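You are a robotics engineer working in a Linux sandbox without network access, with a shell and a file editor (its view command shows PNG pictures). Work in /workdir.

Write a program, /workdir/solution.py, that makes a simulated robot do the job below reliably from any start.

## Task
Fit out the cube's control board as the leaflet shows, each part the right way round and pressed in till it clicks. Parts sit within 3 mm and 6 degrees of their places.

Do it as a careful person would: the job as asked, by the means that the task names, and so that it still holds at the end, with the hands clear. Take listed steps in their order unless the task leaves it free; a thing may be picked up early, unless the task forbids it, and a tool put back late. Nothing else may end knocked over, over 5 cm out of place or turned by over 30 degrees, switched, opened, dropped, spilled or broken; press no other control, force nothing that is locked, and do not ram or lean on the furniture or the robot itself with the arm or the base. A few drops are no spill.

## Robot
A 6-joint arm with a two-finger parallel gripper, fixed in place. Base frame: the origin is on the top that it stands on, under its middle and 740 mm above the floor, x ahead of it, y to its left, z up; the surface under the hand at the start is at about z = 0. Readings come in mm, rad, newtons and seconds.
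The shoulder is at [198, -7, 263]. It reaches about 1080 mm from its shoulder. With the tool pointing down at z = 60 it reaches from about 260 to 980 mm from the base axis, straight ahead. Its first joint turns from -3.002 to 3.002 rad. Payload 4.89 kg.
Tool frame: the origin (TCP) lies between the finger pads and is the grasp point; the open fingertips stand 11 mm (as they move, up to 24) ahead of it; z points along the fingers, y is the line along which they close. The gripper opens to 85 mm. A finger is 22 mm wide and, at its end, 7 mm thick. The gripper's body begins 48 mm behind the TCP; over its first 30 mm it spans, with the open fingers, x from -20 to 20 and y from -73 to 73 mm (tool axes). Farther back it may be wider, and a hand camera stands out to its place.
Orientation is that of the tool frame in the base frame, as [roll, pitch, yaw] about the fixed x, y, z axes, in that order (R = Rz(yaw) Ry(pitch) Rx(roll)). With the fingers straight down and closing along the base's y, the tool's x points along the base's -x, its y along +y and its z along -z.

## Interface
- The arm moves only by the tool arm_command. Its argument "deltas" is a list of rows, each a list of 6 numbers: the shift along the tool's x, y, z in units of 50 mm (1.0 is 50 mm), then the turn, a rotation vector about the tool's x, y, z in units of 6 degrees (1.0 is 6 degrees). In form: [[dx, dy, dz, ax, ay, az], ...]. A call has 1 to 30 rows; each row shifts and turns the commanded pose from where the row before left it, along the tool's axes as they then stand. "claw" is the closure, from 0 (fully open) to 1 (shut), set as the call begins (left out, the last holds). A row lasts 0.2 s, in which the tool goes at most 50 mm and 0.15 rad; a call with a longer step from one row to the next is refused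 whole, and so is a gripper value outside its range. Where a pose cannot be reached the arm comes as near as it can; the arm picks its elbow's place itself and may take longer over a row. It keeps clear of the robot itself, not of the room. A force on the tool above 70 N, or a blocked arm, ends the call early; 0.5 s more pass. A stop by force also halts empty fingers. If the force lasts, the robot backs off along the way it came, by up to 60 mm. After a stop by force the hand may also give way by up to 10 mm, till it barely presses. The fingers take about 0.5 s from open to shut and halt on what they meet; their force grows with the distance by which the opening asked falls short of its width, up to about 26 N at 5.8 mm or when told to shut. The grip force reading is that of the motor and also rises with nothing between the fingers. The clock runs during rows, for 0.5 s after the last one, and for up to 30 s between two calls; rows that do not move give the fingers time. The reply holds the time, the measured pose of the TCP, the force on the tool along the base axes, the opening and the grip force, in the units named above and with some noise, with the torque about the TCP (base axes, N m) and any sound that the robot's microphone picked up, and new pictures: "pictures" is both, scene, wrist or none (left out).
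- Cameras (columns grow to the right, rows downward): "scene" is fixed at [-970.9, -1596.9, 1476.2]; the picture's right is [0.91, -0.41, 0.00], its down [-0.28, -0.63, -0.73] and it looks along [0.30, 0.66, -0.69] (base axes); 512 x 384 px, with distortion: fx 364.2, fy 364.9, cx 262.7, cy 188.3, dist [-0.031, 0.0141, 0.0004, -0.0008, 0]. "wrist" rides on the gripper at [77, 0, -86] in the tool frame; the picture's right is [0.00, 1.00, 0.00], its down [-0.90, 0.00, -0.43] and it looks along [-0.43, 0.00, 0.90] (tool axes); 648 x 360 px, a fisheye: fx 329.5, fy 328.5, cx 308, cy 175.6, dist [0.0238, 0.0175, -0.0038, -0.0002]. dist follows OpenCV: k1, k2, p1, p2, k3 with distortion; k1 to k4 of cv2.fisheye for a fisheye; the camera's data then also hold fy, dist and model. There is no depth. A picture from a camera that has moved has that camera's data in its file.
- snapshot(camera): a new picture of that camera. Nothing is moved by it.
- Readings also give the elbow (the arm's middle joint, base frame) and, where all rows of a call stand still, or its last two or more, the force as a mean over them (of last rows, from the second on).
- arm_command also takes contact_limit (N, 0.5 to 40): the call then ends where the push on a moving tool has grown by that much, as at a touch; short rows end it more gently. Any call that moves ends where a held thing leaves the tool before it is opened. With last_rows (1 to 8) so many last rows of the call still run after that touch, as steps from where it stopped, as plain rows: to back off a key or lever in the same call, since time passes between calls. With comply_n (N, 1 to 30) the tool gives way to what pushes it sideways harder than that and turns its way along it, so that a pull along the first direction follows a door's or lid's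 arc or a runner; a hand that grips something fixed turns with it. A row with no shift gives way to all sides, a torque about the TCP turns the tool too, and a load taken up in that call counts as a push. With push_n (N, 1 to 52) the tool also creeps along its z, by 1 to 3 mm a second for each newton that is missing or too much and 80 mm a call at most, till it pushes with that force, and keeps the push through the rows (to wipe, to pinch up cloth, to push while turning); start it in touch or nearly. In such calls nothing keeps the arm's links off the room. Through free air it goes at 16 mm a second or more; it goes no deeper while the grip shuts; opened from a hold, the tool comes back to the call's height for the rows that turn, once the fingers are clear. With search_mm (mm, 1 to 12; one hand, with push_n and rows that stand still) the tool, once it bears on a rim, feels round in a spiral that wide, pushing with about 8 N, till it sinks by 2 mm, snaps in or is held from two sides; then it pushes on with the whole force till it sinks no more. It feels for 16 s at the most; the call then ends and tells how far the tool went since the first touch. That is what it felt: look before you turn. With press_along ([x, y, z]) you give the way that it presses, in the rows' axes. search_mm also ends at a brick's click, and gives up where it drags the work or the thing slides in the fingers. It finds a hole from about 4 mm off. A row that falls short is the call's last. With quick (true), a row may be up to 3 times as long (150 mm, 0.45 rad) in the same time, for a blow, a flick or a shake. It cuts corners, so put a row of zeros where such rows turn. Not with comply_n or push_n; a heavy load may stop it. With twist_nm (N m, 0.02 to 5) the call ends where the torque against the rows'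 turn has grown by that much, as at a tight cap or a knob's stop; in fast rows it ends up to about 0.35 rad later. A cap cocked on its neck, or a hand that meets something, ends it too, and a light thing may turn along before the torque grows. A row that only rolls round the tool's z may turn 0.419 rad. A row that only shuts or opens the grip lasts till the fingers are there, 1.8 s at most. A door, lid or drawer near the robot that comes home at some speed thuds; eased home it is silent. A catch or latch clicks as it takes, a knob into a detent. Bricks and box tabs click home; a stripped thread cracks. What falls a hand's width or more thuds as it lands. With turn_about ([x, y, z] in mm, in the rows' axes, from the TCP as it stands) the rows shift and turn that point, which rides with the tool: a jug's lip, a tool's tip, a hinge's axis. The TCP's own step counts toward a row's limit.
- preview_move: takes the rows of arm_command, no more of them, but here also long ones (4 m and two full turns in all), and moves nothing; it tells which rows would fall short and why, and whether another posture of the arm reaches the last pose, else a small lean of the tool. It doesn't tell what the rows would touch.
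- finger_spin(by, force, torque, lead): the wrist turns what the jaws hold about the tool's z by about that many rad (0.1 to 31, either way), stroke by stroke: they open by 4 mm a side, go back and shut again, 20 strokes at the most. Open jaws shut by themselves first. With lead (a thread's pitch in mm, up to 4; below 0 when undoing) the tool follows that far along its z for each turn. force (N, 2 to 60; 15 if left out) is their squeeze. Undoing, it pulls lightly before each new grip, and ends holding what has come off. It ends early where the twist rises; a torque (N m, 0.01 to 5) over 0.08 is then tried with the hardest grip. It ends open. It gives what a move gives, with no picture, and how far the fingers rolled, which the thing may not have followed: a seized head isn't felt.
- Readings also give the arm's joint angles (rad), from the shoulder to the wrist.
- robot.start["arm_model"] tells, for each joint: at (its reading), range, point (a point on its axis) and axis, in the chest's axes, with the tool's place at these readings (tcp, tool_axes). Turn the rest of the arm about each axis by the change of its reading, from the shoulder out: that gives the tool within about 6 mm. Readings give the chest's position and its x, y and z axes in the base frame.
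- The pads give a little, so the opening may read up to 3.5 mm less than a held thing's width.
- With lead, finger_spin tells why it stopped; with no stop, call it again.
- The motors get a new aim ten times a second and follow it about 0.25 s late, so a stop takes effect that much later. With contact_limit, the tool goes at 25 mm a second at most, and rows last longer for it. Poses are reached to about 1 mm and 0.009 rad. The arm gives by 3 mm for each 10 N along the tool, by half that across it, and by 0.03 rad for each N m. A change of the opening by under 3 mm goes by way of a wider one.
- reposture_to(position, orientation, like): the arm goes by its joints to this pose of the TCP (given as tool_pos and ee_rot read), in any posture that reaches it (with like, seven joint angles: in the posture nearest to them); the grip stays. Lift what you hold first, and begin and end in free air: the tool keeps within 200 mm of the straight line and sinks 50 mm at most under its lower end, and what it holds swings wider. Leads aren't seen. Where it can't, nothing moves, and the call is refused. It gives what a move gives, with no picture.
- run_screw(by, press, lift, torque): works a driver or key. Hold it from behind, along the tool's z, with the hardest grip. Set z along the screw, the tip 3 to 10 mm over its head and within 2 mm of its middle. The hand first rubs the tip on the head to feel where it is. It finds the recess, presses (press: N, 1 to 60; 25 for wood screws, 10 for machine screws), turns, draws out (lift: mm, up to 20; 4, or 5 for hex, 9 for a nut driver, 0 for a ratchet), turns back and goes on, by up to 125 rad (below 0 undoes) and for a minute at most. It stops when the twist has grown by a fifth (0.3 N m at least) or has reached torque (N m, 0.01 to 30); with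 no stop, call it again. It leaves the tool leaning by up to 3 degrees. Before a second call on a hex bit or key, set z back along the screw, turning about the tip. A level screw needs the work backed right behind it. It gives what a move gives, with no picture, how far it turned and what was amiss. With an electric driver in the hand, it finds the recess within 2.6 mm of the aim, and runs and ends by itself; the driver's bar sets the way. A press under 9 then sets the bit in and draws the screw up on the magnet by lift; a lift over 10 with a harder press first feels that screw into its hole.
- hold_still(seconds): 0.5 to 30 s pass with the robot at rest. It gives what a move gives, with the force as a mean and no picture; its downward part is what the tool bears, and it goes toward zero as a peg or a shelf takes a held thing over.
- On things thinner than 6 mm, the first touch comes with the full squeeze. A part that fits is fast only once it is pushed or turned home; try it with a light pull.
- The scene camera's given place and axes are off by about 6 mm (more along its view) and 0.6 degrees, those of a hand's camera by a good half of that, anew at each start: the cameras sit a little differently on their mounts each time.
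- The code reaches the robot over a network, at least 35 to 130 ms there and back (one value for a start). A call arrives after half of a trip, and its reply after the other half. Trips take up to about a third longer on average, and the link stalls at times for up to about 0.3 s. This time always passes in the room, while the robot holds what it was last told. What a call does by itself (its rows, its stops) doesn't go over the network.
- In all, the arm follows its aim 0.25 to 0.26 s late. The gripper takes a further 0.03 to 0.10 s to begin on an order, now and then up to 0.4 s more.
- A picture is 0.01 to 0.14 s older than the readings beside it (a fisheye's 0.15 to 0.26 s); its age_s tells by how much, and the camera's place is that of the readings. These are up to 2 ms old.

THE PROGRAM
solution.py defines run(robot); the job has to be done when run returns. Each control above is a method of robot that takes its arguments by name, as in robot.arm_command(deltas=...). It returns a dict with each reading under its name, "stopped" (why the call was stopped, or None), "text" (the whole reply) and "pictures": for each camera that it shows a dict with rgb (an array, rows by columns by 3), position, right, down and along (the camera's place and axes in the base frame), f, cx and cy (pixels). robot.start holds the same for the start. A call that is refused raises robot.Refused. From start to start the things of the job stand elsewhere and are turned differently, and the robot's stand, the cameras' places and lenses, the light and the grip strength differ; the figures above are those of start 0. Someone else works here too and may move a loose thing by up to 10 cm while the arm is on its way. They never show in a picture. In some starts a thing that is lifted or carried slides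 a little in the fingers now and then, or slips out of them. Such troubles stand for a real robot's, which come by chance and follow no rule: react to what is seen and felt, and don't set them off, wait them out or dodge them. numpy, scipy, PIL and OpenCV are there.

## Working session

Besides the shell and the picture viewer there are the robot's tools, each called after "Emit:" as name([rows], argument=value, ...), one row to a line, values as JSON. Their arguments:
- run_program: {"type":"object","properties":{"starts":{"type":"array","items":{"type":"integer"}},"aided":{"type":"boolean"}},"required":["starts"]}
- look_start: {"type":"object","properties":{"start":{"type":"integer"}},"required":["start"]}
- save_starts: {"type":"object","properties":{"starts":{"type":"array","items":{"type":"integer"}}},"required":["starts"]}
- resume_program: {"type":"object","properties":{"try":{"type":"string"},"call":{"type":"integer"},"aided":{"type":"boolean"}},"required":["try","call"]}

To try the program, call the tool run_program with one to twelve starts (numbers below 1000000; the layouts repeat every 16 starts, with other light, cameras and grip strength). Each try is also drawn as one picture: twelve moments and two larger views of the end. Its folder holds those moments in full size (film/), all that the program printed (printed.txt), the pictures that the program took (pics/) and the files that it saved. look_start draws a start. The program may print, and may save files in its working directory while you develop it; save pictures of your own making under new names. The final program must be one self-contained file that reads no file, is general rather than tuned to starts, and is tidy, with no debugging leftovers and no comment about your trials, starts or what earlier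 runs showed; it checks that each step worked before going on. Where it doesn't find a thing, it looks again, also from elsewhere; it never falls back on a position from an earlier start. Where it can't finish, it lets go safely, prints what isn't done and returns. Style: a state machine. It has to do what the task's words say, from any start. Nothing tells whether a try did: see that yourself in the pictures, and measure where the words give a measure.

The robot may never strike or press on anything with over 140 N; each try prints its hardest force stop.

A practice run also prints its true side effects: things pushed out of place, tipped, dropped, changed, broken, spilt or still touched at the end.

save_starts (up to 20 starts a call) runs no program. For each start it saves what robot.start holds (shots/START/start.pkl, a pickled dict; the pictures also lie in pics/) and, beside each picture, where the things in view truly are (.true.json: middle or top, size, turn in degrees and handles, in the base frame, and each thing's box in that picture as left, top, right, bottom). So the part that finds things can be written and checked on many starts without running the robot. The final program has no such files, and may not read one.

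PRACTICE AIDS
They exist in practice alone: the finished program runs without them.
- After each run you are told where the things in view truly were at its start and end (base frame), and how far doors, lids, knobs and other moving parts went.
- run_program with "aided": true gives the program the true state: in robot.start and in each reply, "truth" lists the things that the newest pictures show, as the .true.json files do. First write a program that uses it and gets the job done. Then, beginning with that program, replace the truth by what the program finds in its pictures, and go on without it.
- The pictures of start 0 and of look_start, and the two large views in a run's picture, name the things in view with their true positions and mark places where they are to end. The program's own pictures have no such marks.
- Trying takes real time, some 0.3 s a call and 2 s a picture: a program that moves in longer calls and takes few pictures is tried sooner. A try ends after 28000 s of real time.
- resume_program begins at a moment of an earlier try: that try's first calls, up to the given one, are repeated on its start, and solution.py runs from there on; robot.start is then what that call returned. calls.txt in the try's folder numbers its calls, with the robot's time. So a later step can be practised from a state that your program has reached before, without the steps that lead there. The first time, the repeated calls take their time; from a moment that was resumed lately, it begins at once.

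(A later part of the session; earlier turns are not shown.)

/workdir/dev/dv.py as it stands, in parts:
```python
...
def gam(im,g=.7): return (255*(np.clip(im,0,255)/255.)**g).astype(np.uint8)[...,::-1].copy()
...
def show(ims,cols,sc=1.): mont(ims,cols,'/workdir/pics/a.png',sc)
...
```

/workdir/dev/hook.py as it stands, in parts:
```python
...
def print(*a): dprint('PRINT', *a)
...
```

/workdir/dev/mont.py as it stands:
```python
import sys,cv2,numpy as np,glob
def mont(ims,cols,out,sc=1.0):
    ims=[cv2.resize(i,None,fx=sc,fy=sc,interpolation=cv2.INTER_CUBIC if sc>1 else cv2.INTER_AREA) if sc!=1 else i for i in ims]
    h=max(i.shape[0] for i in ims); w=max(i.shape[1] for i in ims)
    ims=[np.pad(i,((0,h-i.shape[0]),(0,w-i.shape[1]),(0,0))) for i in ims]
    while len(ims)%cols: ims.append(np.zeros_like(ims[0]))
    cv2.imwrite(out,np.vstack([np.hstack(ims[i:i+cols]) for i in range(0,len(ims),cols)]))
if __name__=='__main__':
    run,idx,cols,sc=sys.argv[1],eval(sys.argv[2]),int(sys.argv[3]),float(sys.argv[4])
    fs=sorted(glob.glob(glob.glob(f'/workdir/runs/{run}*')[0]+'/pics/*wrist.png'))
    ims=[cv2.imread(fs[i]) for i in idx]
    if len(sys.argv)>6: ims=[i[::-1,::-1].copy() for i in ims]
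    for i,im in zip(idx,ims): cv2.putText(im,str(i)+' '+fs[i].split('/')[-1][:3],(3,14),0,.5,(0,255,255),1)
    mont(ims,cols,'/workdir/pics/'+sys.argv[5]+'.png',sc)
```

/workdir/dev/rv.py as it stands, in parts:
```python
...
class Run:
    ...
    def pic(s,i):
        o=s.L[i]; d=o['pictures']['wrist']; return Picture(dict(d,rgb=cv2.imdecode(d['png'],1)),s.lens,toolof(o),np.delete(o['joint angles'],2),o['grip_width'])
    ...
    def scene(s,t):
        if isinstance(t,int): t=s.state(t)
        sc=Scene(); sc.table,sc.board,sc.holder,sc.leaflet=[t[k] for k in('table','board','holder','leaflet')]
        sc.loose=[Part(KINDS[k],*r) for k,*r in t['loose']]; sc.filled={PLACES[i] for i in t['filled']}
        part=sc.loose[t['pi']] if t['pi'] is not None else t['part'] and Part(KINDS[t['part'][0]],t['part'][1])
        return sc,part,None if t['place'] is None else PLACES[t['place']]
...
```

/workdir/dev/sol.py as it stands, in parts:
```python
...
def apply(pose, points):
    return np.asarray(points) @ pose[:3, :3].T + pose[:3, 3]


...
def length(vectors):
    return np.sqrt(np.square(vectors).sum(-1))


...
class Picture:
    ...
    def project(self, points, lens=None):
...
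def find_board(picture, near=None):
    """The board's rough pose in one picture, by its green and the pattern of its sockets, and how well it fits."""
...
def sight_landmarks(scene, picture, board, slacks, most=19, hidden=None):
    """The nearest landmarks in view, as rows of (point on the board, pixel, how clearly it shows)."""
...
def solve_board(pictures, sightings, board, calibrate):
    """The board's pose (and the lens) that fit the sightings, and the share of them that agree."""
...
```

```bash
cd /workdir && cat src/50_finding.py
```

```text
# ------------------------------------------------------------------------------ finding things

Place = namedtuple('Place', 'kind x y')
PLACES = [Place(kind, *place) for kind in KINDS for place in kind.places]


@dataclass(eq=False)
class Part:
    """A loose part as it was seen: how far its pose may be off, how well it fitted and what area it explained."""
    kind: Kind
    pose: np.ndarray
    doubt: float = 0.
    quality: float = 1.
    area: float = 0.

    @property
    def middle(self):
        return apply(self.pose, self.kind.shape.middle)

    def gap(self, point):
        return self.kind.shape.gaps(apply(inverse(self.pose), point))


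class Scene:
    """What is known about where things are."""

    def __init__(self):
        self.table = self.board = self.holder = self.leaflet = None
        self.loose, self.filled = [], set()

    def socket_pose(self, place, board=None):
        return (self.board if board is None else board) @ shifted(place.x, place.y, BOARD_TOP)

    def seated_pose(self, place):
        return self.socket_pose(place) @ shifted(z=place.kind.seat)

    def things(self, without=None):
        """Shape, pose and doubt of everything on the table."""
        things = [(BOARD, self.board, 0), (HOLDER, self.holder, .3), (LEAFLET, self.leaflet, 4)]
        things += [(part.kind.shape, part.pose, part.doubt) for part in self.loose if part is not without]
        things += [(place.kind.shape, self.seated_pose(place), .3) for place in self.filled if place is not without]
        return [thing for thing in things if thing[1] is not None]

    def on_table(self, points, margin=0.):
        return (abs(apply(inverse(self.table), points)[..., :2]) < TABLE_SIZE / 2 - margin).all(-1)

    def in_sight(self, picture, points):
        """Whether a picture shows these points of the table from well above, with no leaflet before them."""
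        lines = picture.eye - points
        seen = picture.shows(points) & self.on_table(points, -10) & (lines[..., 2] > .55 * length(lines))
        if self.leaflet is not None:
            eye, ends = apply(inverse(self.leaflet), picture.eye), apply(inverse(self.leaflet), points)
            crossing = eye + (ends - eye) * eye[1] / (eye[1] - ends[..., 1:2])
            seen &= (eye[1] * ends[..., 1] > 0) | (LEAFLET.gaps(crossing) > 12)
        return seen

    def room_round(self, part):
        return min([40] + [other.gap(part.middle) for other in self.loose if other is not part])

    def vacant(self, kind):
        return [place for place in PLACES if place.kind is kind and place not in self.filled]

    def missing(self, kind):
        return max(len(self.vacant(kind)) - sum(part.kind is kind for part in self.loose), 0)

    def levels(self, point):
        """The heights of the surfaces that a part near this point may rest on."""
        levels, covered = [], False
        for pose, shape, tops in ((self.holder, HOLDER, [HOLDER_TOP]), (self.board, BOARD, [BOARD_TOP, BOARD_TOP + 8])):
            outside = np.inf if pose is None else (abs(apply(inverse(pose), point)[:2]) - shape.high[0, :2]).max()
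            levels += tops * int(outside < 8)
            covered |= outside < -12
        return levels if covered else [0.] + levels

    def explained(self, patch, without=None):
        """How well each pixel of a patch fits the table or one of the known things."""
        result = patch.like('table')
        for shape, pose, doubt in self.things(without):
            offset = patch.axes @ (apply(pose, shape.middle) - patch.eye)
            if length(offset[:2]) > 1.42 * (patch.slopes[-1] * offset[2] + shape.radius):
                continue
            solids = patch.render(shape, pose)[0] // 3
            spread = np.ones((int(2 * (doubt + 1) / patch.step + 2 * patch.softness) | 1,) * 2)
            if shape not in (BOARD, HOLDER):
                result = np.maximum(result, cv2.dilate((solids >= 0).astype(F32), spread) * F32(.7))
                continue
            for paint in {solid.paint for solid in shape.solids}:
                painted = np.array([solid.paint == paint for solid in shape.solids] + [False], F32)
                result = np.maximum(result, cv2.dilate(painted[solids], spread) * patch.like(paint))
        return result


def best_placement(evidence, points, rectangles, yaws):
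    """Where a pattern of rectangles (value, width, depth, x, y) best fits a map, and how well (1 at most)."""
    step = points[0, 1, 0] - points[0, 0, 0]
    reach = int(max(np.hypot(abs(x) + w / 2, abs(y) + d / 2) for _, w, d, x, y in rectangles) / step) + 1
    along = np.arange(-reach, reach + 1) * step
    pattern = np.zeros((len(along),) * 2, F32)
    for value, width, depth, x, y in rectangles:
        cover = np.outer(*(np.clip((size / 2 - abs(along - at)) / step + .5, 0, 1) for size, at in ((depth, y), (width, x))))
        pattern += cover * (value - pattern)
    best = (-1, None)
    for yaw in yaws:
        kernel = cv2.warpAffine(pattern, cv2.getRotationMatrix2D((reach, reach), -float(yaw), 1), pattern.shape)
        _, score, _, (column, row) = cv2.minMaxLoc(cv2.filter2D(evidence.astype(F32), -1, kernel, borderType=cv2.BORDER_CONSTANT))
        if score > best[0]:
            best = (score, flat_pose(*points[row, column, :2], yaw))
    return best[1], best[0] / abs(pattern).sum()


def square(middle, reach, step, z):
    return grid(*(np.arange(-reach, reach + 1, step) + at for at in middle[:2]), z)


def find_table(data):
    """The table's pose in a picture of the fixed camera, with its y axis toward the wall."""
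    points = square((0, 0), 1600, 10, 0)
    seen = (points - data['position']) @ np.c_[data['right'], data['down'], data['along']]
    slopes = seen[..., :2] / np.maximum(seen[..., 2:], 1)
    stretch = np.polyval([data['dist'][1], data['dist'][0], 1], length(slopes) ** 2)[..., None]
    pixels = slopes * stretch * (data['f'], data['fy']) + (data['cx'], data['cy'])
    colours = cv2.remap(blur(data['rgb'], .8), pixels.astype(F32), None, cv2.INTER_LINEAR) + 3.
    blueness = np.log(colours[..., 2] / colours[..., 0])
    blue = np.clip((blueness - .04) / .14, 0, 1) * (blueness < 1.1) * (colours[..., 1] > colours[..., 0])
    pose, score = best_placement(blue, points, [(-1, *TABLE_SIZE + 120, 0, 0), (1, *TABLE_SIZE, 0, 0)], range(180))
    if score > .3:
        return pose @ turned('z', 0 if pose[:3, 1] @ pose[:3, 3] > 0 else 180)


BOARD_PATTERN = [(-1, 330, 210, 0, 0), (1, 290, 170, 0, 0)] + [
    (-2, *(high - low)[:2] + 1, *(high + low)[:2] / 2) for low, high in zip(BOARD.low[2:], BOARD.high[2:])]


def find_board(picture, near=None):
    """The board's rough pose in one picture, by its green and the pattern of its sockets, and how well it fits."""
    def search(points, yaws):
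        colours, valid = picture.sample(points)
        red, blue, _ = shade_of(colours)
        return best_placement((2 * np.clip(-np.maximum(red, blue) / .1, 0, 1) - 1) * valid, points, BOARD_PATTERN, yaws)

    if near is None:
        near = search(square(picture.eye, 600, 4, BOARD_TOP + 3), range(0, 360, 3))[0]
    return search(square(near[:3, 3], 230, 1.5, BOARD_TOP + 3), yaw_of(near) + np.arange(-3, 3.1, .5))


def table_map(scene, pictures, z, paint):
    """A map of the table at height z: -1 where a picture shows bare table, else how like the paint it looks."""
    points = square(scene.table[:3, 3], 730, 3, z)
    bare, painted, looks = np.zeros((3, *points.shape[:2]), F32)
    for picture in pictures:
        colours, valid = picture.sample(points)
        valid *= length(points - picture.eye) < 2 * picture.eye[2]
        bare = np.maximum(bare, likeness(colours, 'table') * valid)
        painted += likeness(colours, paint) * valid
        looks += valid
    return np.where(bare > .5, -1, painted / np.maximum(looks, 1)) * scene.on_table(points, 15), points


def find_leaflet(scene, pictures):
    evidence, points = table_map(scene, pictures, 0, 'white')
    pattern = [(-1, 470, 125, 0, 37.5), (.4, 420, 180, 0, 90), (1.5, 420, 40, 0, 20)]
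    pose, score = best_placement(evidence, points, pattern, yaw_of(scene.table) + np.arange(-40, 40.1))
    if score > .3:
        return pose @ LEAFLET_LEAN


def find_holder(scene, pictures):
    evidence, points = table_map(scene, pictures, HOLDER_TOP, 'tray')
    pose, score = best_placement(evidence, points, [(-.7, 148, 156, 0, 0), (1, 128, 136, 0, 0)], range(0, 180, 3))
    if score > .3:
        return pose


def misfit(shape, pose, patches):
    """How much of the patches' texture the shape leaves unexplained."""
    errors = [length(patch.image - patch.imitate(patch.render(shape, pose)[0])) for patch in patches]
    return sum((np.log1p((error / 12) ** 2) * patch.valid).sum() * patch.step ** 2 for error, patch in zip(errors, patches))


def fit_holder(rough, picture):
    """The holder's exact pose; its pockets tell which way round it is."""
    patches = [Patch(picture, apply(rough, HOLDER.middle), HOLDER.radius + 10, .6)]
    poses = [refine(HOLDER, rough @ turned('z', yaw), patches, (9, 9, 0, 0, 0, 5), slacks=(3, 3, 2, 2, 1, .5, .5))
             for yaw in range(0, 360, 90)]
    return min(poses, key=lambda pose: misfit(HOLDER, pose, patches))


def landmark(scene, place, board):
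    """What stands at a place of the board: the part if it is in, else its socket."""
    pose = scene.socket_pose(place, board)
    return (place.kind.shape, pose @ shifted(z=place.kind.seat)) if place in scene.filled else (place.kind.socket, pose)


def sight_landmarks(scene, picture, board, slacks, most=19, hidden=None):
    """The nearest landmarks in view, as rows of (point on the board, pixel, how clearly it shows)."""
    rows, eye = [], picture.eye
    for shape, pose in sorted((landmark(scene, place, board) for place in PLACES), key=lambda mark: length(mark[1][:3, 3] - eye)):
        line = apply(pose, shape.middle) - eye
        covered = hidden and length(unit(line) - unit(hidden.middle - eye)) < (
            hidden.kind.shape.radius / length(hidden.middle - eye) + .6 * shape.radius / length(line))
        if len(rows) == most or covered or unit(line)[2] > -.5 or picture.shows(apply(pose, shape.corners)).mean() < .9:
            continue
        patch, axes = fine_patch(picture, shape, pose), np.eye(4)
        axes[:3, :3] = patch.axes.T
        found = refine(shape, pose, [patch], (4, 4, 0, 0, 0, 0), axes, slacks)
        rows.append((*apply(inverse(board) @ pose, shape.middle), *picture.project(apply(found, shape.middle)),
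                     patch.clarity(shape, found)))
    return np.reshape(rows, (-1, 6))


LENS_PLAY = np.array([4, 4, 4, 1.5, 1.5, 1.5, .5, 1, 1, .15])


def solve_board(pictures, sightings, board, calibrate):
    """The board's pose (and the lens) that fit the sightings, and the share of them that agree."""
    def errors(values):
        lens = values[3:] if calibrate else None
        return np.vstack([picture.project(apply(flat_pose(*values[:3]), rows[:, :3]), lens) - rows[:, 3:5]
                          for picture, rows in zip(pictures, sightings)])

    start = np.r_[board[:2, 3], yaw_of(board), pictures[0].lens if calibrate else []]
    values = least_squares(lambda v: np.r_[errors(v).ravel(), .5 * v[3:] / LENS_PLAY[:len(v) - 3]], start, loss='soft_l1', f_scale=.4).x
    agreeing = (length(errors(values)) < 1.8) & (np.vstack(sightings)[:, 5] > .6)
    return flat_pose(*values[:3]), values[3:], agreeing.sum() / max(len(agreeing), 3)


def fit_board(scene, pictures, calibrate):
    """The board's exact pose from close pictures, or None if they don't agree. May also set the lens."""
    rough = [find_board(picture, scene.board)[0] for picture in pictures]
    for slacks in ((2, 1.5, 1, .5, .2), (.5, .2, .15)):
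        sightings = [sight_landmarks(scene, picture, board, slacks) for picture, board in zip(pictures, rough)]
        if sum(map(len, sightings)) < 4:
            return None
        board, lens, share = solve_board(pictures, sightings, rough[-1], calibrate)
        if share < .5 or (abs(lens) > 3 * LENS_PLAY[:len(lens)] + 2).any():
            return None
        if calibrate:
            pictures[0].lens[:] = lens
        rough = [board] * len(pictures)
    return board if share > .8 else None


def track_board(scene, picture, board, hidden=None, rough=False):
    """The exact pose of a board that is about here, or None if the picture doesn't show it so."""
    for slacks in ((2, 1.5, 1, .5), (1, .5, .2, .15))[not rough:]:
        sightings = sight_landmarks(scene, picture, board, slacks, 19 if rough else 8, hidden)
        if len(sightings) < 2:
            return None
        board, _, share = solve_board([picture], [sightings], board, calibrate=False)
    return board if share > .6 else None


class Evidence:
    """For each paint, how much each pixel of a patch speaks for it rather than for what is known to be there."""

    def __init__(self, patch, ground):
        self.patch, self.ground, self.maps = patch, ground, {}

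    def map(self, paint):
        if paint not in self.maps:
            self.maps[paint] = (self.patch.like(paint) - .8 * self.ground - .15) * self.patch.valid
        return self.maps[paint]

    def masks(self, shape, pose):
        solids = self.patch.render(shape, pose)[0] // 3
        return {paint: np.array([solid.paint == paint for solid in shape.solids] + [False], F32)[solids]
                for paint in {solid.paint for solid in shape.solids}}

    def judge(self, shape, pose):
        """The area (mm2) that the shape explains, and how well it fits, from below 0 to about 0.8."""
        masks = self.masks(shape, pose)
        inside = sum(masks.values())
        near, far = (cv2.dilate(inside, np.ones((int(3 * self.patch.softness + mm / self.patch.step) | 1,) * 2)) for mm in (1, 7))
        rim = (far - near) * self.patch.valid
        spill = (np.maximum(self.map(shape.solids[0].paint), 0) * rim).sum() / max(rim.sum(), 1)
        total = sum((mask * self.map(paint)).sum() for paint, mask in masks.items())
        return total * self.patch.step ** 2, total / max((inside * (self.patch.valid + 1) / 2).sum(), 1) - spill

    def slide(self, shape, pose):
        """The best score that the shape gets when slid about on its level, and the pose that gets it."""
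        masks = self.masks(shape, pose)
        left, top, width, height = cv2.boundingRect((sum(masks.values()) > 0).astype(np.uint8))
        scores = sum(cv2.matchTemplate(self.map(paint), mask[top:top + height, left:left + width], cv2.TM_CCORR)
                     for paint, mask in masks.items())
        _, score, _, (column, row) = cv2.minMaxLoc(scores)
        middle, centre = apply(pose, shape.middle), self.patch.size // 2
        pixel = np.clip((centre + row - top, centre + column - left), 0, self.patch.size - 1)
        return score, shifted(*self.patch.on_level(*pixel, middle[2]) - middle) @ pose


ON_LEVEL, ANYHOW = (4, 4, 0, 0, 0, 10), (4, 4, 3, 12, 12, 12)


def same_pose(kind, a, b, distance, degrees):
    apart = length(apply(a, kind.shape.middle) - apply(b, kind.shape.middle))
    if kind.body.round:
        return apart < distance and a[:3, 2] @ b[:3, 2] > np.cos(np.radians(degrees))
    return apart < distance and min(angle_between(a @ turn, b) for turn in kind.turns) < degrees


def doubt_from(picture, point):
    return (length(point - picture.eye) / 250) ** 2


def guess_poses(scene, kind, picture, point, reach, count, without=None, fineness=18):
    """The best few different ways in which a part of this kind could lie near a point."""
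    patch = Patch(picture, point, kind.shape.radius + reach, kind.shape.radius / fineness)
    evidence, trials = Evidence(patch, scene.explained(patch, without)), []
    for level, rest in itertools.product(scene.levels(point), kind.rests):
        x, y, _ = patch.on_level(patch.size // 2, patch.size // 2, level + apply(rest, kind.shape.middle)[2])
        yaws = np.arange(0, 360 / len(kind.turns) if abs(rest[2, 2]) > .99 else 360, 270 / fineness)
        trials += [evidence.slide(kind.shape, shifted(x, y, level) @ turned('z', yaw) @ rest) for yaw in yaws]
    poses = []
    for _, pose in sorted(trials, key=lambda trial: -trial[0]):
        if len(poses) < count and not any(same_pose(kind, pose, other, 5, 35) for other in poses):
            poses.append(pose)
    return poses


def best_match(scene, kind, pictures, poses, without=None, play=ON_LEVEL):
    """Fits each of the poses to the pictures and returns the one that explains them best."""
    shape, middle = kind.shape, apply(poses[0], kind.shape.middle)
    patches = [Patch(picture, middle, shape.radius + 8, max(length(middle - picture.eye) / 750, shape.radius / 100))
               for picture in pictures]
    evidences = [Evidence(patch, scene.explained(patch, without)) for patch in patches]
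    matches = []
    for pose in poses:
        pose = refine(shape, pose, patches, play)
        areas, qualities = zip(*(evidence.judge(shape, pose) for evidence in evidences))
        matches.append(Part(kind, pose, doubt_from(pictures[-1], middle), min(qualities), np.mean(areas)))
    return max(matches, key=lambda match: match.area - .3 * misfit(shape, match.pose, patches) / len(patches))


def locate_part(scene, part, pictures):
    """How a part really lies, by close pictures of where it is thought to be."""
    kind, poses = part.kind, []
    guesses = guess_poses(scene, kind, pictures[-1], part.middle, 12, 3, part)
    guesses = [part.pose] * (len(pictures) > 1) + guesses
    for pose in guesses + [guesses[0] @ turned('z', 180)]:
        if not any(same_pose(kind, pose, other, 3, 20) for other in poses):
            poses.append(pose)
    found = best_match(scene, kind, pictures, poses, part)
    found.pose = min((found.pose @ turn for turn in kind.turns), key=lambda pose: angle_between(pose, part.pose))
    return found


def between_pads(kind, held):
    """A part's pose in the tool frame once the fingers have squared and centred it."""
    centre = apply(held, kind.shape.corners[0].mean(0))
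    closing = unit(held[1, :3] * (1, 1, 0)) if kind.body.round else held[1, :3].round()
    return twisted(centre * (1, 0, 1), np.cross(held[:3, :3] @ closing, (0, 1, 0))) @ shifted(*-centre) @ held


def locate_held(kind, held, picture, least_slide):
    """The pose in the tool frame of a part that was last held like this, or None if it doesn't show."""
    shape, tool = kind.shape, picture.tool
    patch = fine_patch(picture, shape, tool @ held)
    pose = refine(shape, tool @ held, [patch], (1, 0, 1, 0, 0, 0), tool)
    if length((pose - tool @ held)[:3, 3]) < least_slide:
        return held
    return inverse(tool) @ pose if patch.clarity(shape, pose) > .4 else None


def stands_in_socket(scene, place, picture):
    shape, expected = place.kind.shape, shifted(z=2) @ scene.seated_pose(place)
    patch = fine_patch(picture, shape, expected)
    pose = refine(shape, expected, [patch], (.5, .5, 2, 0, 0, 0))
    return misfit(shape, pose, [patch]) < misfit(place.kind.socket, scene.socket_pose(place), [patch])


def recheck_parts(scene, picture, but=None):
    """Forgets the loose parts that a picture shows to be gone, and refits those that it shows better than before."""
    for part in list(scene.loose):
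        kind, doubt = part.kind, doubt_from(picture, part.middle)
        if part is but or doubt > 4 or scene.in_sight(picture, apply(part.pose, kind.shape.corners[0])).mean() < .8:
            continue
        if doubt < .5 * part.doubt:
            found = best_match(scene, kind, [picture], guess_poses(scene, kind, picture, part.middle, 8, 2, part, 12), part)
            part.pose, part.doubt, part.area, there = found.pose, doubt, found.area, found.quality > .2
        else:
            patch = Patch(picture, part.middle, kind.shape.radius + 6, kind.shape.radius / 25)
            evidence = Evidence(patch, scene.explained(patch, part))
            there = evidence.judge(kind.shape, evidence.slide(kind.shape, part.pose)[1])[1] > -.1
        if not there:
            scene.loose.remove(part)


def spot_parts(scene, picture):
    """Adds the parts that a picture shows where nothing was known to be."""
    height = picture.eye[2]
    patch = Patch(picture, picture.eye * (1, 1, 0) + 10 * UP, 1.5 * height, height / 220)
    strange = ((scene.explained(patch) < .4) * patch.valid).astype(np.uint8)
    _, blobs = cv2.connectedComponents(cv2.morphologyEx(strange, cv2.MORPH_OPEN, np.ones((3, 3))))
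    sizes = np.bincount(blobs.ravel()) * patch.step ** 2
    strange = ((sizes > 90) & (sizes < 9000))[blobs] & (blobs > 0)
    found = []
    for kind in KINDS:
        width = kind.shape.radius / 2.2 / patch.step
        looks = np.maximum(patch.like(kind.body.paint), patch.like('charcoal') * (kind is DISPLAY))
        density = blur(looks * strange, width)
        peaks = np.argwhere((density == cv2.dilate(density, np.ones((int(3 * width) | 1,) * 2))) & (density > .17))
        for row, column in sorted(peaks, key=lambda peak: -density[tuple(peak)])[:2 * len(scene.vacant(kind))]:
            point = patch.on_level(row, column, 10)
            if scene.in_sight(picture, point):
                found.append(best_match(scene, kind, [picture], guess_poses(scene, kind, picture, point, 14, 2, fineness=10)))
    for part in sorted(found, key=lambda part: -part.area):
        rivals = [other for other in scene.loose if min(part.gap(other.middle), other.gap(part.middle)) < 2 + part.doubt]
        if part.quality > .3 and all(other.area < part.area for other in rivals):
            scene.loose = [other for other in scene.loose if other not in rivals] + [part]
```

```bash
cd /workdir && cat dev/hook.py dev/rv.py; for d in runs/015_start*; do echo == $d; grep -a -E "FEEL|PRINT" $d/dev.txt | grep -v "is in\." | cut -c1-130; done
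```

```text
# ---- dev hooks
import pickle, time, traceback
LOG = []
def dprint(*a):
    open('dev.txt', 'a').write(' '.join(map(str, a)) + '\n')
def pz(T): return np.r_[T[:3, 3], np.degrees(Rotation.from_matrix(T[:3, :3]).as_rotvec())].round(1).tolist()
class Spy:
    def __init__(s, r): s.r = r; s.start = r.start; s.Refused = r.Refused; s.keep(r.start, {})
    def keep(s, o, k):
        LOG.append(dict(o, args=k, pictures={c: {a: b for a, b in p.items() if a != 'rgb'} | {'png': cv2.imencode('.png', p['rgb'])[1]} for c, p in o['pictures'].items()}))
        dprint('   ', len(LOG) - 1, o['t'], len(k.get('deltas', [])), 'L%g' % k['contact_limit'] if 'contact_limit' in k else '', o['tool_pos'], o.get('mean force', o['ft_force']), 'w', o['grip_width'], 'PIC' if o['pictures'] else '', (o['stopped'] or '')[:17 if 'as was asked' in (o['stopped'] or '') else 150], o.get('heard', ''), [v for a, v in o.items() if a.startswith('out of') or 'search_mm' in k and isinstance(v, str) and a not in ('text', 'heard', 'stopped') and 'joints' not in a] or '')
        return o
    def __getattr__(s, n): return lambda **k: s.keep(getattr(s.r, n)(**k), k)
STATES = []
def spy_state(name):
    f = getattr(Job, name)
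    @functools.wraps(f)
    def g(self):
        sc = self.scene
        if LOG[-1]['t'] > TMAX or time.process_time() > TMAX / 2: raise SystemError('time')
        dprint('==', name, self.place and (PLACES.index(self.place), self.place.kind.name), 'call', len(LOG) - 1, 'cpu', round(time.process_time()))
        STATES.append(dict(name=name, call=len(LOG) - 1, lens=self.arm.lens.copy(), table=sc.table, board=sc.board, holder=sc.holder, leaflet=sc.leaflet, held=self.held, joints=self.arm.joints,
                           loose=[(KINDS.index(p.kind), p.pose, p.doubt, p.quality, p.area) for p in sc.loose], filled=[PLACES.index(p) for p in sc.filled],
                           place=self.place and PLACES.index(self.place), part=self.part and (KINDS.index(self.part.kind), self.part.pose), pi=sc.loose.index(self.part) if self.part in sc.loose else None))
        try: r = f(self)
        except Setback as e: dprint('SETBACK', name, e); raise
        if name == 'make_plan':
            p = self.plan; dprint('plan', 'direct' if self.to_socket else 'STAGE', round(p.cost, 1), 'flip', p.pick.flip, 'lean', lean_of(p.pick.tool).round(), lean_of(p.drop.tool).round(), 'w', p.grasp.width, 'h', p.grasp.height, 'open', p.pick.opening, p.drop.opening, 'way', len(p.pick.way), len(p.drop.way))
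        if name == 'calibrate': dprint('lens', self.arm.lens.round(2), 'board', pz(sc.board), 'leaflet', pz(sc.leaflet), 'holder', sc.holder is not None and pz(sc.holder), 'n', len(sc.loose), 'missing', [k.name for k in KINDS if sc.missing(k)])
        return r
    setattr(Job, name, g)
for n in 'orient survey calibrate choose search look make_plan pick carry insert release set_down check press recover inspect finish'.split(): spy_state(n)
def spy_fn(name, fmt):
    f = globals()[name]
    def g(*a, **k):
        r = f(*a, **k); dprint('  ', name, None if r is None else fmt(r, *a)); return r
    globals()[name] = g
spy_fn('locate_part', lambda r, sc, part, P: (r.middle.round(1).tolist(), round(yaw_of(r.pose), 1), 'tilt', round(180 - lean_of(r.pose)), 'q', round(float(r.quality), 2), len(P)))
spy_fn('locate_held', lambda r, kind, held, *a: ((apply(r, kind.shape.middle) - apply(held, kind.shape.middle)).round(2).tolist(), pz(r @ inverse(held))[3:]))
spy_fn('track_board', lambda r, sc, p, b, *a: pz(inverse(b) @ r))
spy_fn('stands_in_socket', lambda r, *a: r)
ONLY = None; TMAX = 1500; T0 = time.time(); real_print = print
def print(*a): dprint('PRINT', *a)
def run(robot):
    np.set_printoptions(legacy='1.25', suppress=True, linewidth=200)
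    job = Job(Spy(robot))
    globals().update(FEEL=int(robot.start['pictures']['wrist']['cx'] * 10) % 2, MOST_SETBACKS=5); dprint('FEEL', FEEL)
    if ONLY:
        for i, p in enumerate(PLACES):
            if i not in ONLY: job.setbacks[p] = 99
    try: job.run()
    except Exception: real_print(traceback.format_exc()[-400:])
    real_print('open', [i for i, p in enumerate(PLACES) if p not in job.scene.filled], 'real', round(time.time() - T0), 'calls', len(LOG), 't', LOG[-1]['t'], 'cpu', round(time.process_time()))
    pickle.dump(LOG, open('log.pkl', 'wb')); pickle.dump(STATES, open('states.pkl', 'wb'))
from dv import *
class Run:
    def __init__(s,name):
        s.dir=(glob.glob(f'/workdir/runs/{name}') or glob.glob(f'/workdir/runs/{name}*'))[0]; s.L=pickle.load(open(s.dir+'/log.pkl','rb')); s.S=pickle.load(open(s.dir+'/states.pkl','rb')); s.lens=s.S[-1]['lens']
    def pic(s,i):
        o=s.L[i]; d=o['pictures']['wrist']; return Picture(dict(d,rgb=cv2.imdecode(d['png'],1)),s.lens,toolof(o),np.delete(o['joint angles'],2),o['grip_width'])
    def state(s,call,name=None): return [t for t in s.S if t['call']<=call and name in(None,t['name'])][-1]
    def scene(s,t):
        if isinstance(t,int): t=s.state(t)
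        sc=Scene(); sc.table,sc.board,sc.holder,sc.leaflet=[t[k] for k in('table','board','holder','leaflet')]
        sc.loose=[Part(KINDS[k],*r) for k,*r in t['loose']]; sc.filled={PLACES[i] for i in t['filled']}
        part=sc.loose[t['pi']] if t['pi'] is not None else t['part'] and Part(KINDS[t['part'][0]],t['part'][1])
        return sc,part,None if t['place'] is None else PLACES[t['place']]
    def pics(s,*names):
        """(state, next state, call) for each picture taken in such states"""
        return [(a,b,i) for a,b in zip(s.S,s.S[1:]) if a['name'] in names for i in range(a['call']+1,b['call']+1) if 'wrist' in s.L[i]['pictures']]
    def truth(s,i,kind,near):
        T=[t for t in s.L[i].get('truth',[]) if NAMES.get(t['name']) is kind and length(np.array(t['centre'])-near)<25]
        return T and (T[0]['centre'],T[0]['yaw'],T[0]['tilt'])
def crop(p,shape,pose,size=160,text='',r=8,edges=True):
    q=Patch(p,apply(pose,shape.middle),shape.radius+r,(shape.radius+r)/size*2)
    return overlay(shape,pose if edges else shifted(0,0,-9999),q,size,text)
== runs/015_start1
FEEL 0
PRINT carry: the part is not in the fingers as it was
PRINT recover: stopped in row 2: the held thing left the tool; the commanded pose is now the measured one
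PRINT pick: the fingers did not close on the part
PRINT make_plan: the gyro cannot be grasped as it lies
PRINT make_plan: the gyro cannot be grasped as it lies
PRINT insert: the regulator does not enter its socket
PRINT insert: the hand met something on its way down
PRINT press: there is no room to press the part home
PRINT carry: stopped in row 9: the held thing left the tool; the commanded pose is now the measured one
PRINT search: no fuse is to be seen
PRINT pick: the orange block is not where it was seen
PRINT look: the orange block is not where it was seen
PRINT Not done: ['gyro', 'fuse']
== runs/015_start10
FEEL 0
PRINT pick: the green block is not where it was seen
PRINT pick: the green block is not where it was seen
PRINT pick: the green block is not where it was seen
PRINT pick: the green block is not where it was seen
PRINT pick: the green block is not where it was seen
PRINT pick: the green block is not where it was seen
PRINT look: the relay is not where it was seen
PRINT Not done: ['green block']
== runs/015_start2
FEEL 0
PRINT calibrate: the views of the board do not agree
PRINT calibrate: the views of the board do not agree
PRINT calibrate: the views of the board do not agree
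PRINT calibrate: the views of the board do not agree
PRINT calibrate: the views of the board do not agree
PRINT calibrate: the views of the board do not agree
PRINT calibrate: the views of the board do not agree
PRINT calibrate: the views of the board do not agree
PRINT calibrate: the views of the board do not agree
PRINT calibrate: the views of the board do not agree
PRINT Not done: ['processor', 'gyro', 'regulator', 'display', 'radio', 'driver', 'driver', 'driver', 'fuse', 'fuse', 'fuse', 'gree
== runs/015_start4
FEEL 0
PRINT calibrate: the views of the board do not agree
PRINT carry: stopped in row 10: the held thing left the tool; the commanded pose is now the measured one
PRINT carry: stopped in row 14: the held thing left the tool; the commanded pose is now the measured one
PRINT make_plan: the fuse cannot be grasped as it lies
PRINT make_plan: the fuse cannot be grasped as it lies
PRINT Not done: ['fuse']
== runs/015_start5
FEEL 0
PRINT calibrate: the views of the board do not agree
PRINT calibrate: the views of the board do not agree
PRINT calibrate: the views of the board do not agree
PRINT calibrate: the views of the board do not agree
PRINT calibrate: the views of the board do not agree
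PRINT set_down: stopped in row 28: the held thing left the tool; the commanded pose is now the measured one
PRINT pick: the fuse is not where it was seen
PRINT make_plan: the fuse cannot be grasped as it lies
PRINT pick: the green block is not where it was seen
PRINT pick: the green block is not where it was seen
PRINT pick: the green block is not where it was seen
PRINT pick: the green block is not where it was seen
PRINT pick: the green block is not where it was seen
PRINT insert: the relay does not enter its socket
PRINT pick: the orange block is not where it was seen
PRINT Not done: ['fuse', 'green block', 'relay']
== runs/015_start6
FEEL 0
PRINT pick: the gyro is not where it was seen
PRINT look: the gyro is not where it was seen
PRINT pick: the gyro is not where it was seen
PRINT pick: the gyro is not where it was seen
PRINT pick: the gyro is not where it was seen
PRINT carry: the part does not come to rest over its socket
PRINT Not done: ['gyro']
```

```bash
cd /workdir && cat dev/dv.py dev/ed.py dev/ins.py; head -40 runs/015_start2/dev.txt | cut -c1-150; ls runs; ls runs/015_start2
```

```text
import os,sys,pickle,glob,time,json
os.system('cat /workdir/src/*.py > /workdir/dev/sol.py')
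sys.dont_write_bytecode=True
from sol import *
import sol
from mont import mont
np.set_printoptions(precision=2,suppress=True,linewidth=170)
def load(run): return pickle.load(open((glob.glob(f'/workdir/runs/{run}') or glob.glob(f'/workdir/runs/{run}*'))[0]+'/log.pkl','rb'))
def gam(im,g=.7): return (255*(np.clip(im,0,255)/255.)**g).astype(np.uint8)[...,::-1].copy()
def toolof(o):
    T=shifted(*o['tool_pos']); T[:3,:3]=Rotation.from_euler('xyz',o['ee_rot']).as_matrix(); return T
def pic(o,lens): return Picture(o['pictures']['wrist'],lens,toolof(o),np.delete(o['joint angles'],2),o['grip_width'])
def overlay(shape,pose,p,size=240,text=''):
    lab,_=p.render(shape,pose); im=gam(p.image*(.6+.4*p.valid[...,None]))
    im=cv2.resize(im,(size,size),interpolation=cv2.INTER_CUBIC)
    q=object.__new__(Patch); q.__dict__.update(p.__dict__); q.size=size; q.focal=p.focal*size/p.size; q.slopes=((np.arange(size)-(size-1)/2)/q.focal).astype(F32); lab,_=q.render(shape,pose)
    e=(lab!=np.roll(lab,1,0))|(lab!=np.roll(lab,1,1)); im[e]=im[e]//2+np.array((127,0,127),np.uint8)
    cv2.putText(im,text,(2,12),0,.42,(0,0,0)); return im
def show(ims,cols,sc=1.): mont(ims,cols,'/workdir/pics/a.png',sc)
def fitdims(fn,P,patches,its=7,h=.2,prior=.02,name=''):
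    """fn(**P)->(shape,[pose per patch])"""
    keys=list(P); x=np.array([P[k] for k in keys],float); x0=x.copy()
    for it in range(its):
        H=np.zeros((len(x),len(x))); g=np.zeros(len(x))
        for i,p in enumerate(patches):
            def ren(x):
                m,T=fn(**dict(zip(keys,x))); return m,p.render(m,T[i] if isinstance(T,list) else T)[0]
            m,lab=ren(x); N=3*len(m.solids)+1; fg=lab>=0; sig=p.softness
            w=(blur(fg.astype(F32),sig)<.03)*p.valid+F32(1e-5); bg=blur(p.image*w[...,None],1.3/p.step)/blur(w,1.3/p.step)[...,None]
            n=np.maximum(np.bincount(lab.ravel()+1,p.valid.ravel(),N),1)[:,None]
            mean=lambda a: np.stack([np.bincount(lab.ravel()+1,(a[...,k]*p.valid).ravel(),N) for k in range(3)],1)/n
            col=mean(p.image).astype(F32); pred=lambda l: np.where((l>=0)[...,None],col[l+1],bg)
            for _ in range(3): col=np.clip(col+mean(p.image-blur(pred(lab),sig)),0,400).astype(F32)
            ex=(.6 if it<its//2 else .1)/p.step
            pr=blur(pred(lab),np.hypot(ex,sig)); r=blur(p.image,ex)-pr
            G=blur((np.gradient(pr,axis=0)**2+np.gradient(pr,axis=1)**2).sum(2),3*sig)/p.step**2
            w=np.sqrt(p.valid/(G+15**2)/(1+(r*r).sum(2)/(G*.5+200)))[...,None]*p.step
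            J=np.array([(blur(pred(ren(x+h*e)[1])-pred(ren(x-h*e)[1]),np.hypot(ex,sig))*w/(2*h))[::2,::2].ravel() for e in np.eye(len(x))])
            H+=4*J@J.T; g+=4*J@(r*w)[::2,::2].ravel()
        x+=np.clip(1.2*np.linalg.solve(H+np.eye(len(x))*(prior+.3),g-prior*(x-x0)),-1,1)
    P=dict(zip(keys,x)); print(name,' '.join(f'{k}={v:.2f}' for k,v in P.items()),flush=True); return P
LENS0=np.array([0.53,-.85,1.76,-0.77,0.33,0.53,0,0,0,0])
NAMES={'black processor module':PROCESSOR,'green regulator module':REGULATOR,'purple gyro module':GYRO,'blue radio module':RADIO,'white display module':DISPLAY,'red driver module':DRIVER,'yellow fuse':FUSE,'green terminal block':GREEN_BLOCK,'orange terminal block':ORANGE_BLOCK,'teal relay':RELAY,'grey knob':KNOB}
def truepose(t):
    k=NAMES[t['name']]; m=k.shape.middle.copy()
    if k in (GREEN_BLOCK,ORANGE_BLOCK): m[1]=-1
    T=shifted(*t['centre'])@turned('z',t['yaw'])@turned('x',t['tilt'])@shifted(*-m)
    z=apply(T,k.shape.corners)[...,2].min()
    if abs(z)<1.2: T[2,3]-=z
    return k,T
import re
class F:
    def __init__(s,n):
        import glob; s.p=n if '/' in n else glob.glob(f'/workdir/src/{n}*')[0]; s.s=open(s.p).read()
    def __enter__(s): return s
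    def __exit__(s,*a):
        if a[0] is None: open(s.p,'w').write(s.s)
    def r(s,a,b):
        assert a in s.s,('missing',a); s.s=s.s.replace(a,b)
    def fn(s,name,new):
        """replace a def/class (any indent) by new text"""
        m=re.search(r'^( *)(def|class) '+name+r'\b.*\n(?:(?:\1 +.*)?\n)*',s.s,re.M); assert m,name
        old=m.group(0); tail=old[len(old.rstrip('\n')):]
        s.s=s.s[:m.start()]+(new.strip('\n')+tail if new.strip() else '')+s.s[m.end():]
from rv import *
def report(name,only=None):
    R=Run(name)
    for j,(a,b) in enumerate(zip(R.S,R.S[1:])):
        if a['name']!='insert' or only and a['place'] not in only: continue
        sc,part,place=R.scene(a); k=part.kind; S=sc.seated_pose(place); out=[]
        pk=[n for n in range(j) if R.S[n]['name']=='pick'][-1]; nx=R.S[pk+1]
        ci=[i for i in range(R.S[pk]['call'],nx['call']+1) if R.L[i]['args'].get('claw')==1][-1]
        prior=between_pads(k,inverse(toolof(R.L[ci]))@nx['part'][1])
        for i in range(a['call']+2,b['call']+1):
            o=R.L[i]
            if 'contact_limit' in o['args'] or 'push_n' in o['args']: d=(inverse(S)@toolof(o)@a['held'])[:3,3]; out.append(f"({d[0]:.1f},{d[1]:.1f},{d[2]:.1f}){o.get('heard','')}")
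        T=toolof(R.L[a['call']]); D=inverse(S)@T@prior; E=inverse(S)@T@a['held']
        print(a['call'],k.name,f'lean{lean_of(T):.0f}','prior-held',(D-E)[:3,3].round(1),np.degrees(Rotation.from_matrix(D[:3,:3]@E[:3,:3].T).as_rotvec()).round(1),' '.join(out if len(out)<6 else out[:3]+[f'..{len(out)}..']+out[-2:]),b['name'])
if __name__=='__main__': report(sys.argv[1],eval(sys.argv[2]) if len(sys.argv)>2 else None)
    0 0.0 0  [419.7, -220.0, 335.8] [0.0, -0.5, -0.2] w 85.2 PIC   
FEEL 0
== orient None call 0 cpu 0
== survey None call 0 cpu 1
    1 8.2 28  [552.1, -61.8, 343.1] [0.0, 0.8, 0.0] w 85.2    
    2 9.6 4  [560.5, -49.9, 342.3] [-0.3, 0.06, 0.15] w 85.2 PIC   
== survey None call 2 cpu 3
    3 16.4 24  [733.0, -436.7, 323.4] [-0.09, -0.17, 0.31] w 85.2 PIC   
== survey None call 3 cpu 5
    4 24.2 28  [546.6, -258.5, 315.9] [-0.8, 0.9, 0.6] w 85.2    
    5 27.8 15  [459.8, -176.5, 313.0] [-0.55, 0.18, 0.05] w 85.2 PIC   
== survey None call 5 cpu 6
    6 34.0 21  [412.1, 246.3, 366.8] [-0.01, 0.64, -0.05] w 85.2 PIC   
== survey None call 6 cpu 8
    7 41.5 28  [685.2, -35.6, 352.8] [-0.6, -0.7, 0.6] w 85.2    
    8 46.3 21  [867.4, -228.3, 347.0] [0.2, -0.28, 0.01] w 85.2 PIC   
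== survey None call 8 cpu 9
    9 52.3 20  [538.6, -565.3, 326.1] [-0.42, -0.28, -0.04] w 85.2 PIC   
== survey None call 9 cpu 11
    10 60.1 28  [332.8, 180.7, 338.2] [0.5, 0.3, -0.8] w 85.2    
    11 61.9 6  [307.3, 288.2, 341.9] [-0.06, 0.76, 0.18] w 85.2 PIC   
== calibrate None call 11 cpu 13
    12 70.1 28  [477.1, -261.6, 91.4] [0.26, -0.22, -0.17] w 85.2 PIC   
    13 74.6 18  [580.8, -209.6, 91.8] [0.25, 0.13, 0.13] w 85.2 PIC   
    14 78.6 16  [492.8, -318.5, 85.9] [0.03, -0.01, -0.01] w 85.2 PIC   
    15 81.5 10  [569.1, -234.5, 83.9] [0.22, 0.35, -0.06] w 85.2 PIC   
SETBACK calibrate the views of the board do not agree
PRINT calibrate: the views of the board do not agree
== recover None call 15 cpu 19
== calibrate None call 15 cpu 19
    16 88.4 9  [515.3, -295.8, 91.6] [-0.19, 0.2, -0.34] w 85.2 PIC   
    17 92.1 14  [592.2, -221.0, 90.2] [0.19, 0.13, 0.24] w 85.2 PIC   
    18 96.9 20  [500.5, -301.4, 90.0] [-0.09, -0.06, -0.06] w 85.2 PIC   
    19 100.3 13  [556.4, -189.8, 84.5] [0.5, 0.1, -0.17] w 85.2 PIC   
SETBACK calibrate the views of the board do not agree
PRINT calibrate: the views of the board do not agree
== recover None call 19 cpu 25
== calibrate None call 19 cpu 25
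    20 108.2 10  [483.3, -277.5, 90.4] [-0.07, 0.4, 0.04] w 85.2 PIC   
    21 112.6 18  [586.6, -216.5, 90.4] [-0.01, 0.39, 0.36] w 85.2 PIC   
002_start1
003_start0
004_start0
005_start0
006_start0
007_start0
007_start1
007_start2
007_start3
007_start4
007_start5
007_start6
007_start7
008_start10
008_start11
008_start12
008_start13
008_start14
008_start15
008_start8
008_start9
009_start3
010_start4
011_start0
011_start6
012_start0
012_start6
013_start4
014_start0
015_start1
015_start10
015_start2
015_start4
015_start5
015_start6
calls.txt
dev.txt
film
film.png
log.pkl
pics
printed.txt
solution.py
states.pkl
```

```bash
cd /workdir/dev && cat > t_cal.py <<'E'
from rv import *
def cal(name,n=0,ims=None):
    R=Run(name); A=[(a,b) for a,b in zip(R.S,R.S[1:]) if a['name']=='calibrate']
    for a,b in A[n:n+1]:
        R.lens=np.zeros(10); sc,_,_=R.scene(a)
        P=[R.pic(i) for i in range(a['call']+1,b['call']+1) if R.L[i]['pictures']][:4]
        rough=[find_board(p,sc.board) for p in P]; print([round(s,2) for _,s in rough]); rough=[r for r,_ in rough]
        for slacks in ((2, 1.5, 1, .5, .2), (.5, .2, .15)):
            S=[sight_landmarks(sc,p,bd,slacks) for p,bd in zip(P,rough)]
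            bd,lens,share=solve_board(P,S,rough[-1],True); R.lens[:]=lens; rough=[bd]*4
            e=np.vstack([p.project(apply(bd,r[:,:3]))-r[:,3:5] for p,r in zip(P,S)]); c=np.vstack(S)[:,5]
            print(name,'share',round(share,2),lens,'n',len(e),'err q',np.quantile(length(e),(.5,.8,.95)),'clar',np.quantile(c,(.05,.2,.5)))
        if ims is not None: ims+=[gam(p.data['rgb']) for p in P[:2]]
ims=[]
for s in (2,4,5,1,6,10): cal(f'015_start{s}',0,ims if s in(2,5) else None)
show(ims,2,.8)
E
python t_cal.py
```

```text
[np.float32(0.59), np.float32(0.48), np.float32(0.56), np.float32(0.43)]
015_start2 share 0.29 [ 0.09  4.29 -1.53  1.19 -0.25  0.54  0.74  0.6  -0.13  0.25] n 51 err q [2.54 4.05 5.11] clar [0.57 0.7  0.8 ]
015_start2 share 0.73 [ 0.45  5.08 -1.83  1.65 -0.29  0.27  0.51  1.14 -0.27  0.13] n 51 err q [0.91 1.89 2.67] clar [0.59 0.71 0.79]
[np.float32(0.51), np.float32(0.53), np.float32(0.56), np.float32(0.56)]
015_start4 share 0.45 [ 3.9  -0.77 -1.59 -0.04 -1.15 -0.25  0.18 -0.52  0.08  0.01] n 47 err q [1.82 2.95 5.28] clar [0.52 0.66 0.76]
015_start4 share 0.96 [ 3.39  0.06 -2.41 -0.07 -0.77  0.01  0.13 -0.54  0.53 -0.02] n 48 err q [0.47 0.82 1.6 ] clar [0.66 0.77 0.85]
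[np.float32(0.6), np.float32(0.51), np.float32(0.55), np.float32(0.63)]
015_start5 share 0.44 [ 2.77 -3.08 -2.69 -0.1  -0.6   0.29  0.11 -0.29 -0.61  0.03] n 50 err q [2.01 2.96 4.88] clar [0.47 0.65 0.79]
015_start5 share 0.94 [ 2.81 -1.07 -4.22  0.55 -0.8  -0.36  0.2  -0.37 -0.21  0.13] n 51 err q [0.35 0.84 1.53] clar [0.67 0.77 0.83]
[np.float32(0.62), np.float32(0.51), np.float32(0.58), np.float32(0.47)]
015_start1 share 0.71 [ 2.36  2.62  3.75  0.23  0.19  0.17  0.12 -0.41 -0.49  0.03] n 49 err q [0.82 2.48 4.34] clar [0.65 0.72 0.84]
015_start1 share 1.0 [ 2.37  2.34  4.36 -0.14  0.27  0.2   0.1  -0.12  0.09 -0.01] n 49 err q [0.35 0.53 0.68] clar [0.74 0.8  0.87]
[np.float32(0.5), np.float32(0.57), np.float32(0.59), np.float32(0.58)]
015_start6 share 0.75 [-4.63  0.47  3.65  0.36  0.12  0.44  0.02 -0.08 -0.5  -0.03] n 52 err q [0.72 2.62 4.21] clar [0.55 0.7  0.82]
015_start6 share 1.0 [-4.53  0.6   4.02  0.28  0.05  0.56  0.04 -0.3   0.   -0.01] n 52 err q [0.25 0.48 0.8 ] clar [0.78 0.81 0.85]
[np.float32(0.53), np.float32(0.55), np.float32(0.47), np.float32(0.62)]
015_start10 share 0.72 [ 1.65  1.73  3.36  0.87 -0.92  0.22  0.01 -0.22  0.06  0.04] n 54 err q [1.17 2.28 5.74] clar [0.53 0.69 0.79]
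015_start10 share 0.92 [ 1.33  1.12  5.12  0.5  -0.64  0.21 -0.1  -0.02  0.   -0.  ] n 52 err q [0.36 0.53 2.03] clar [0.71 0.79 0.85]
```

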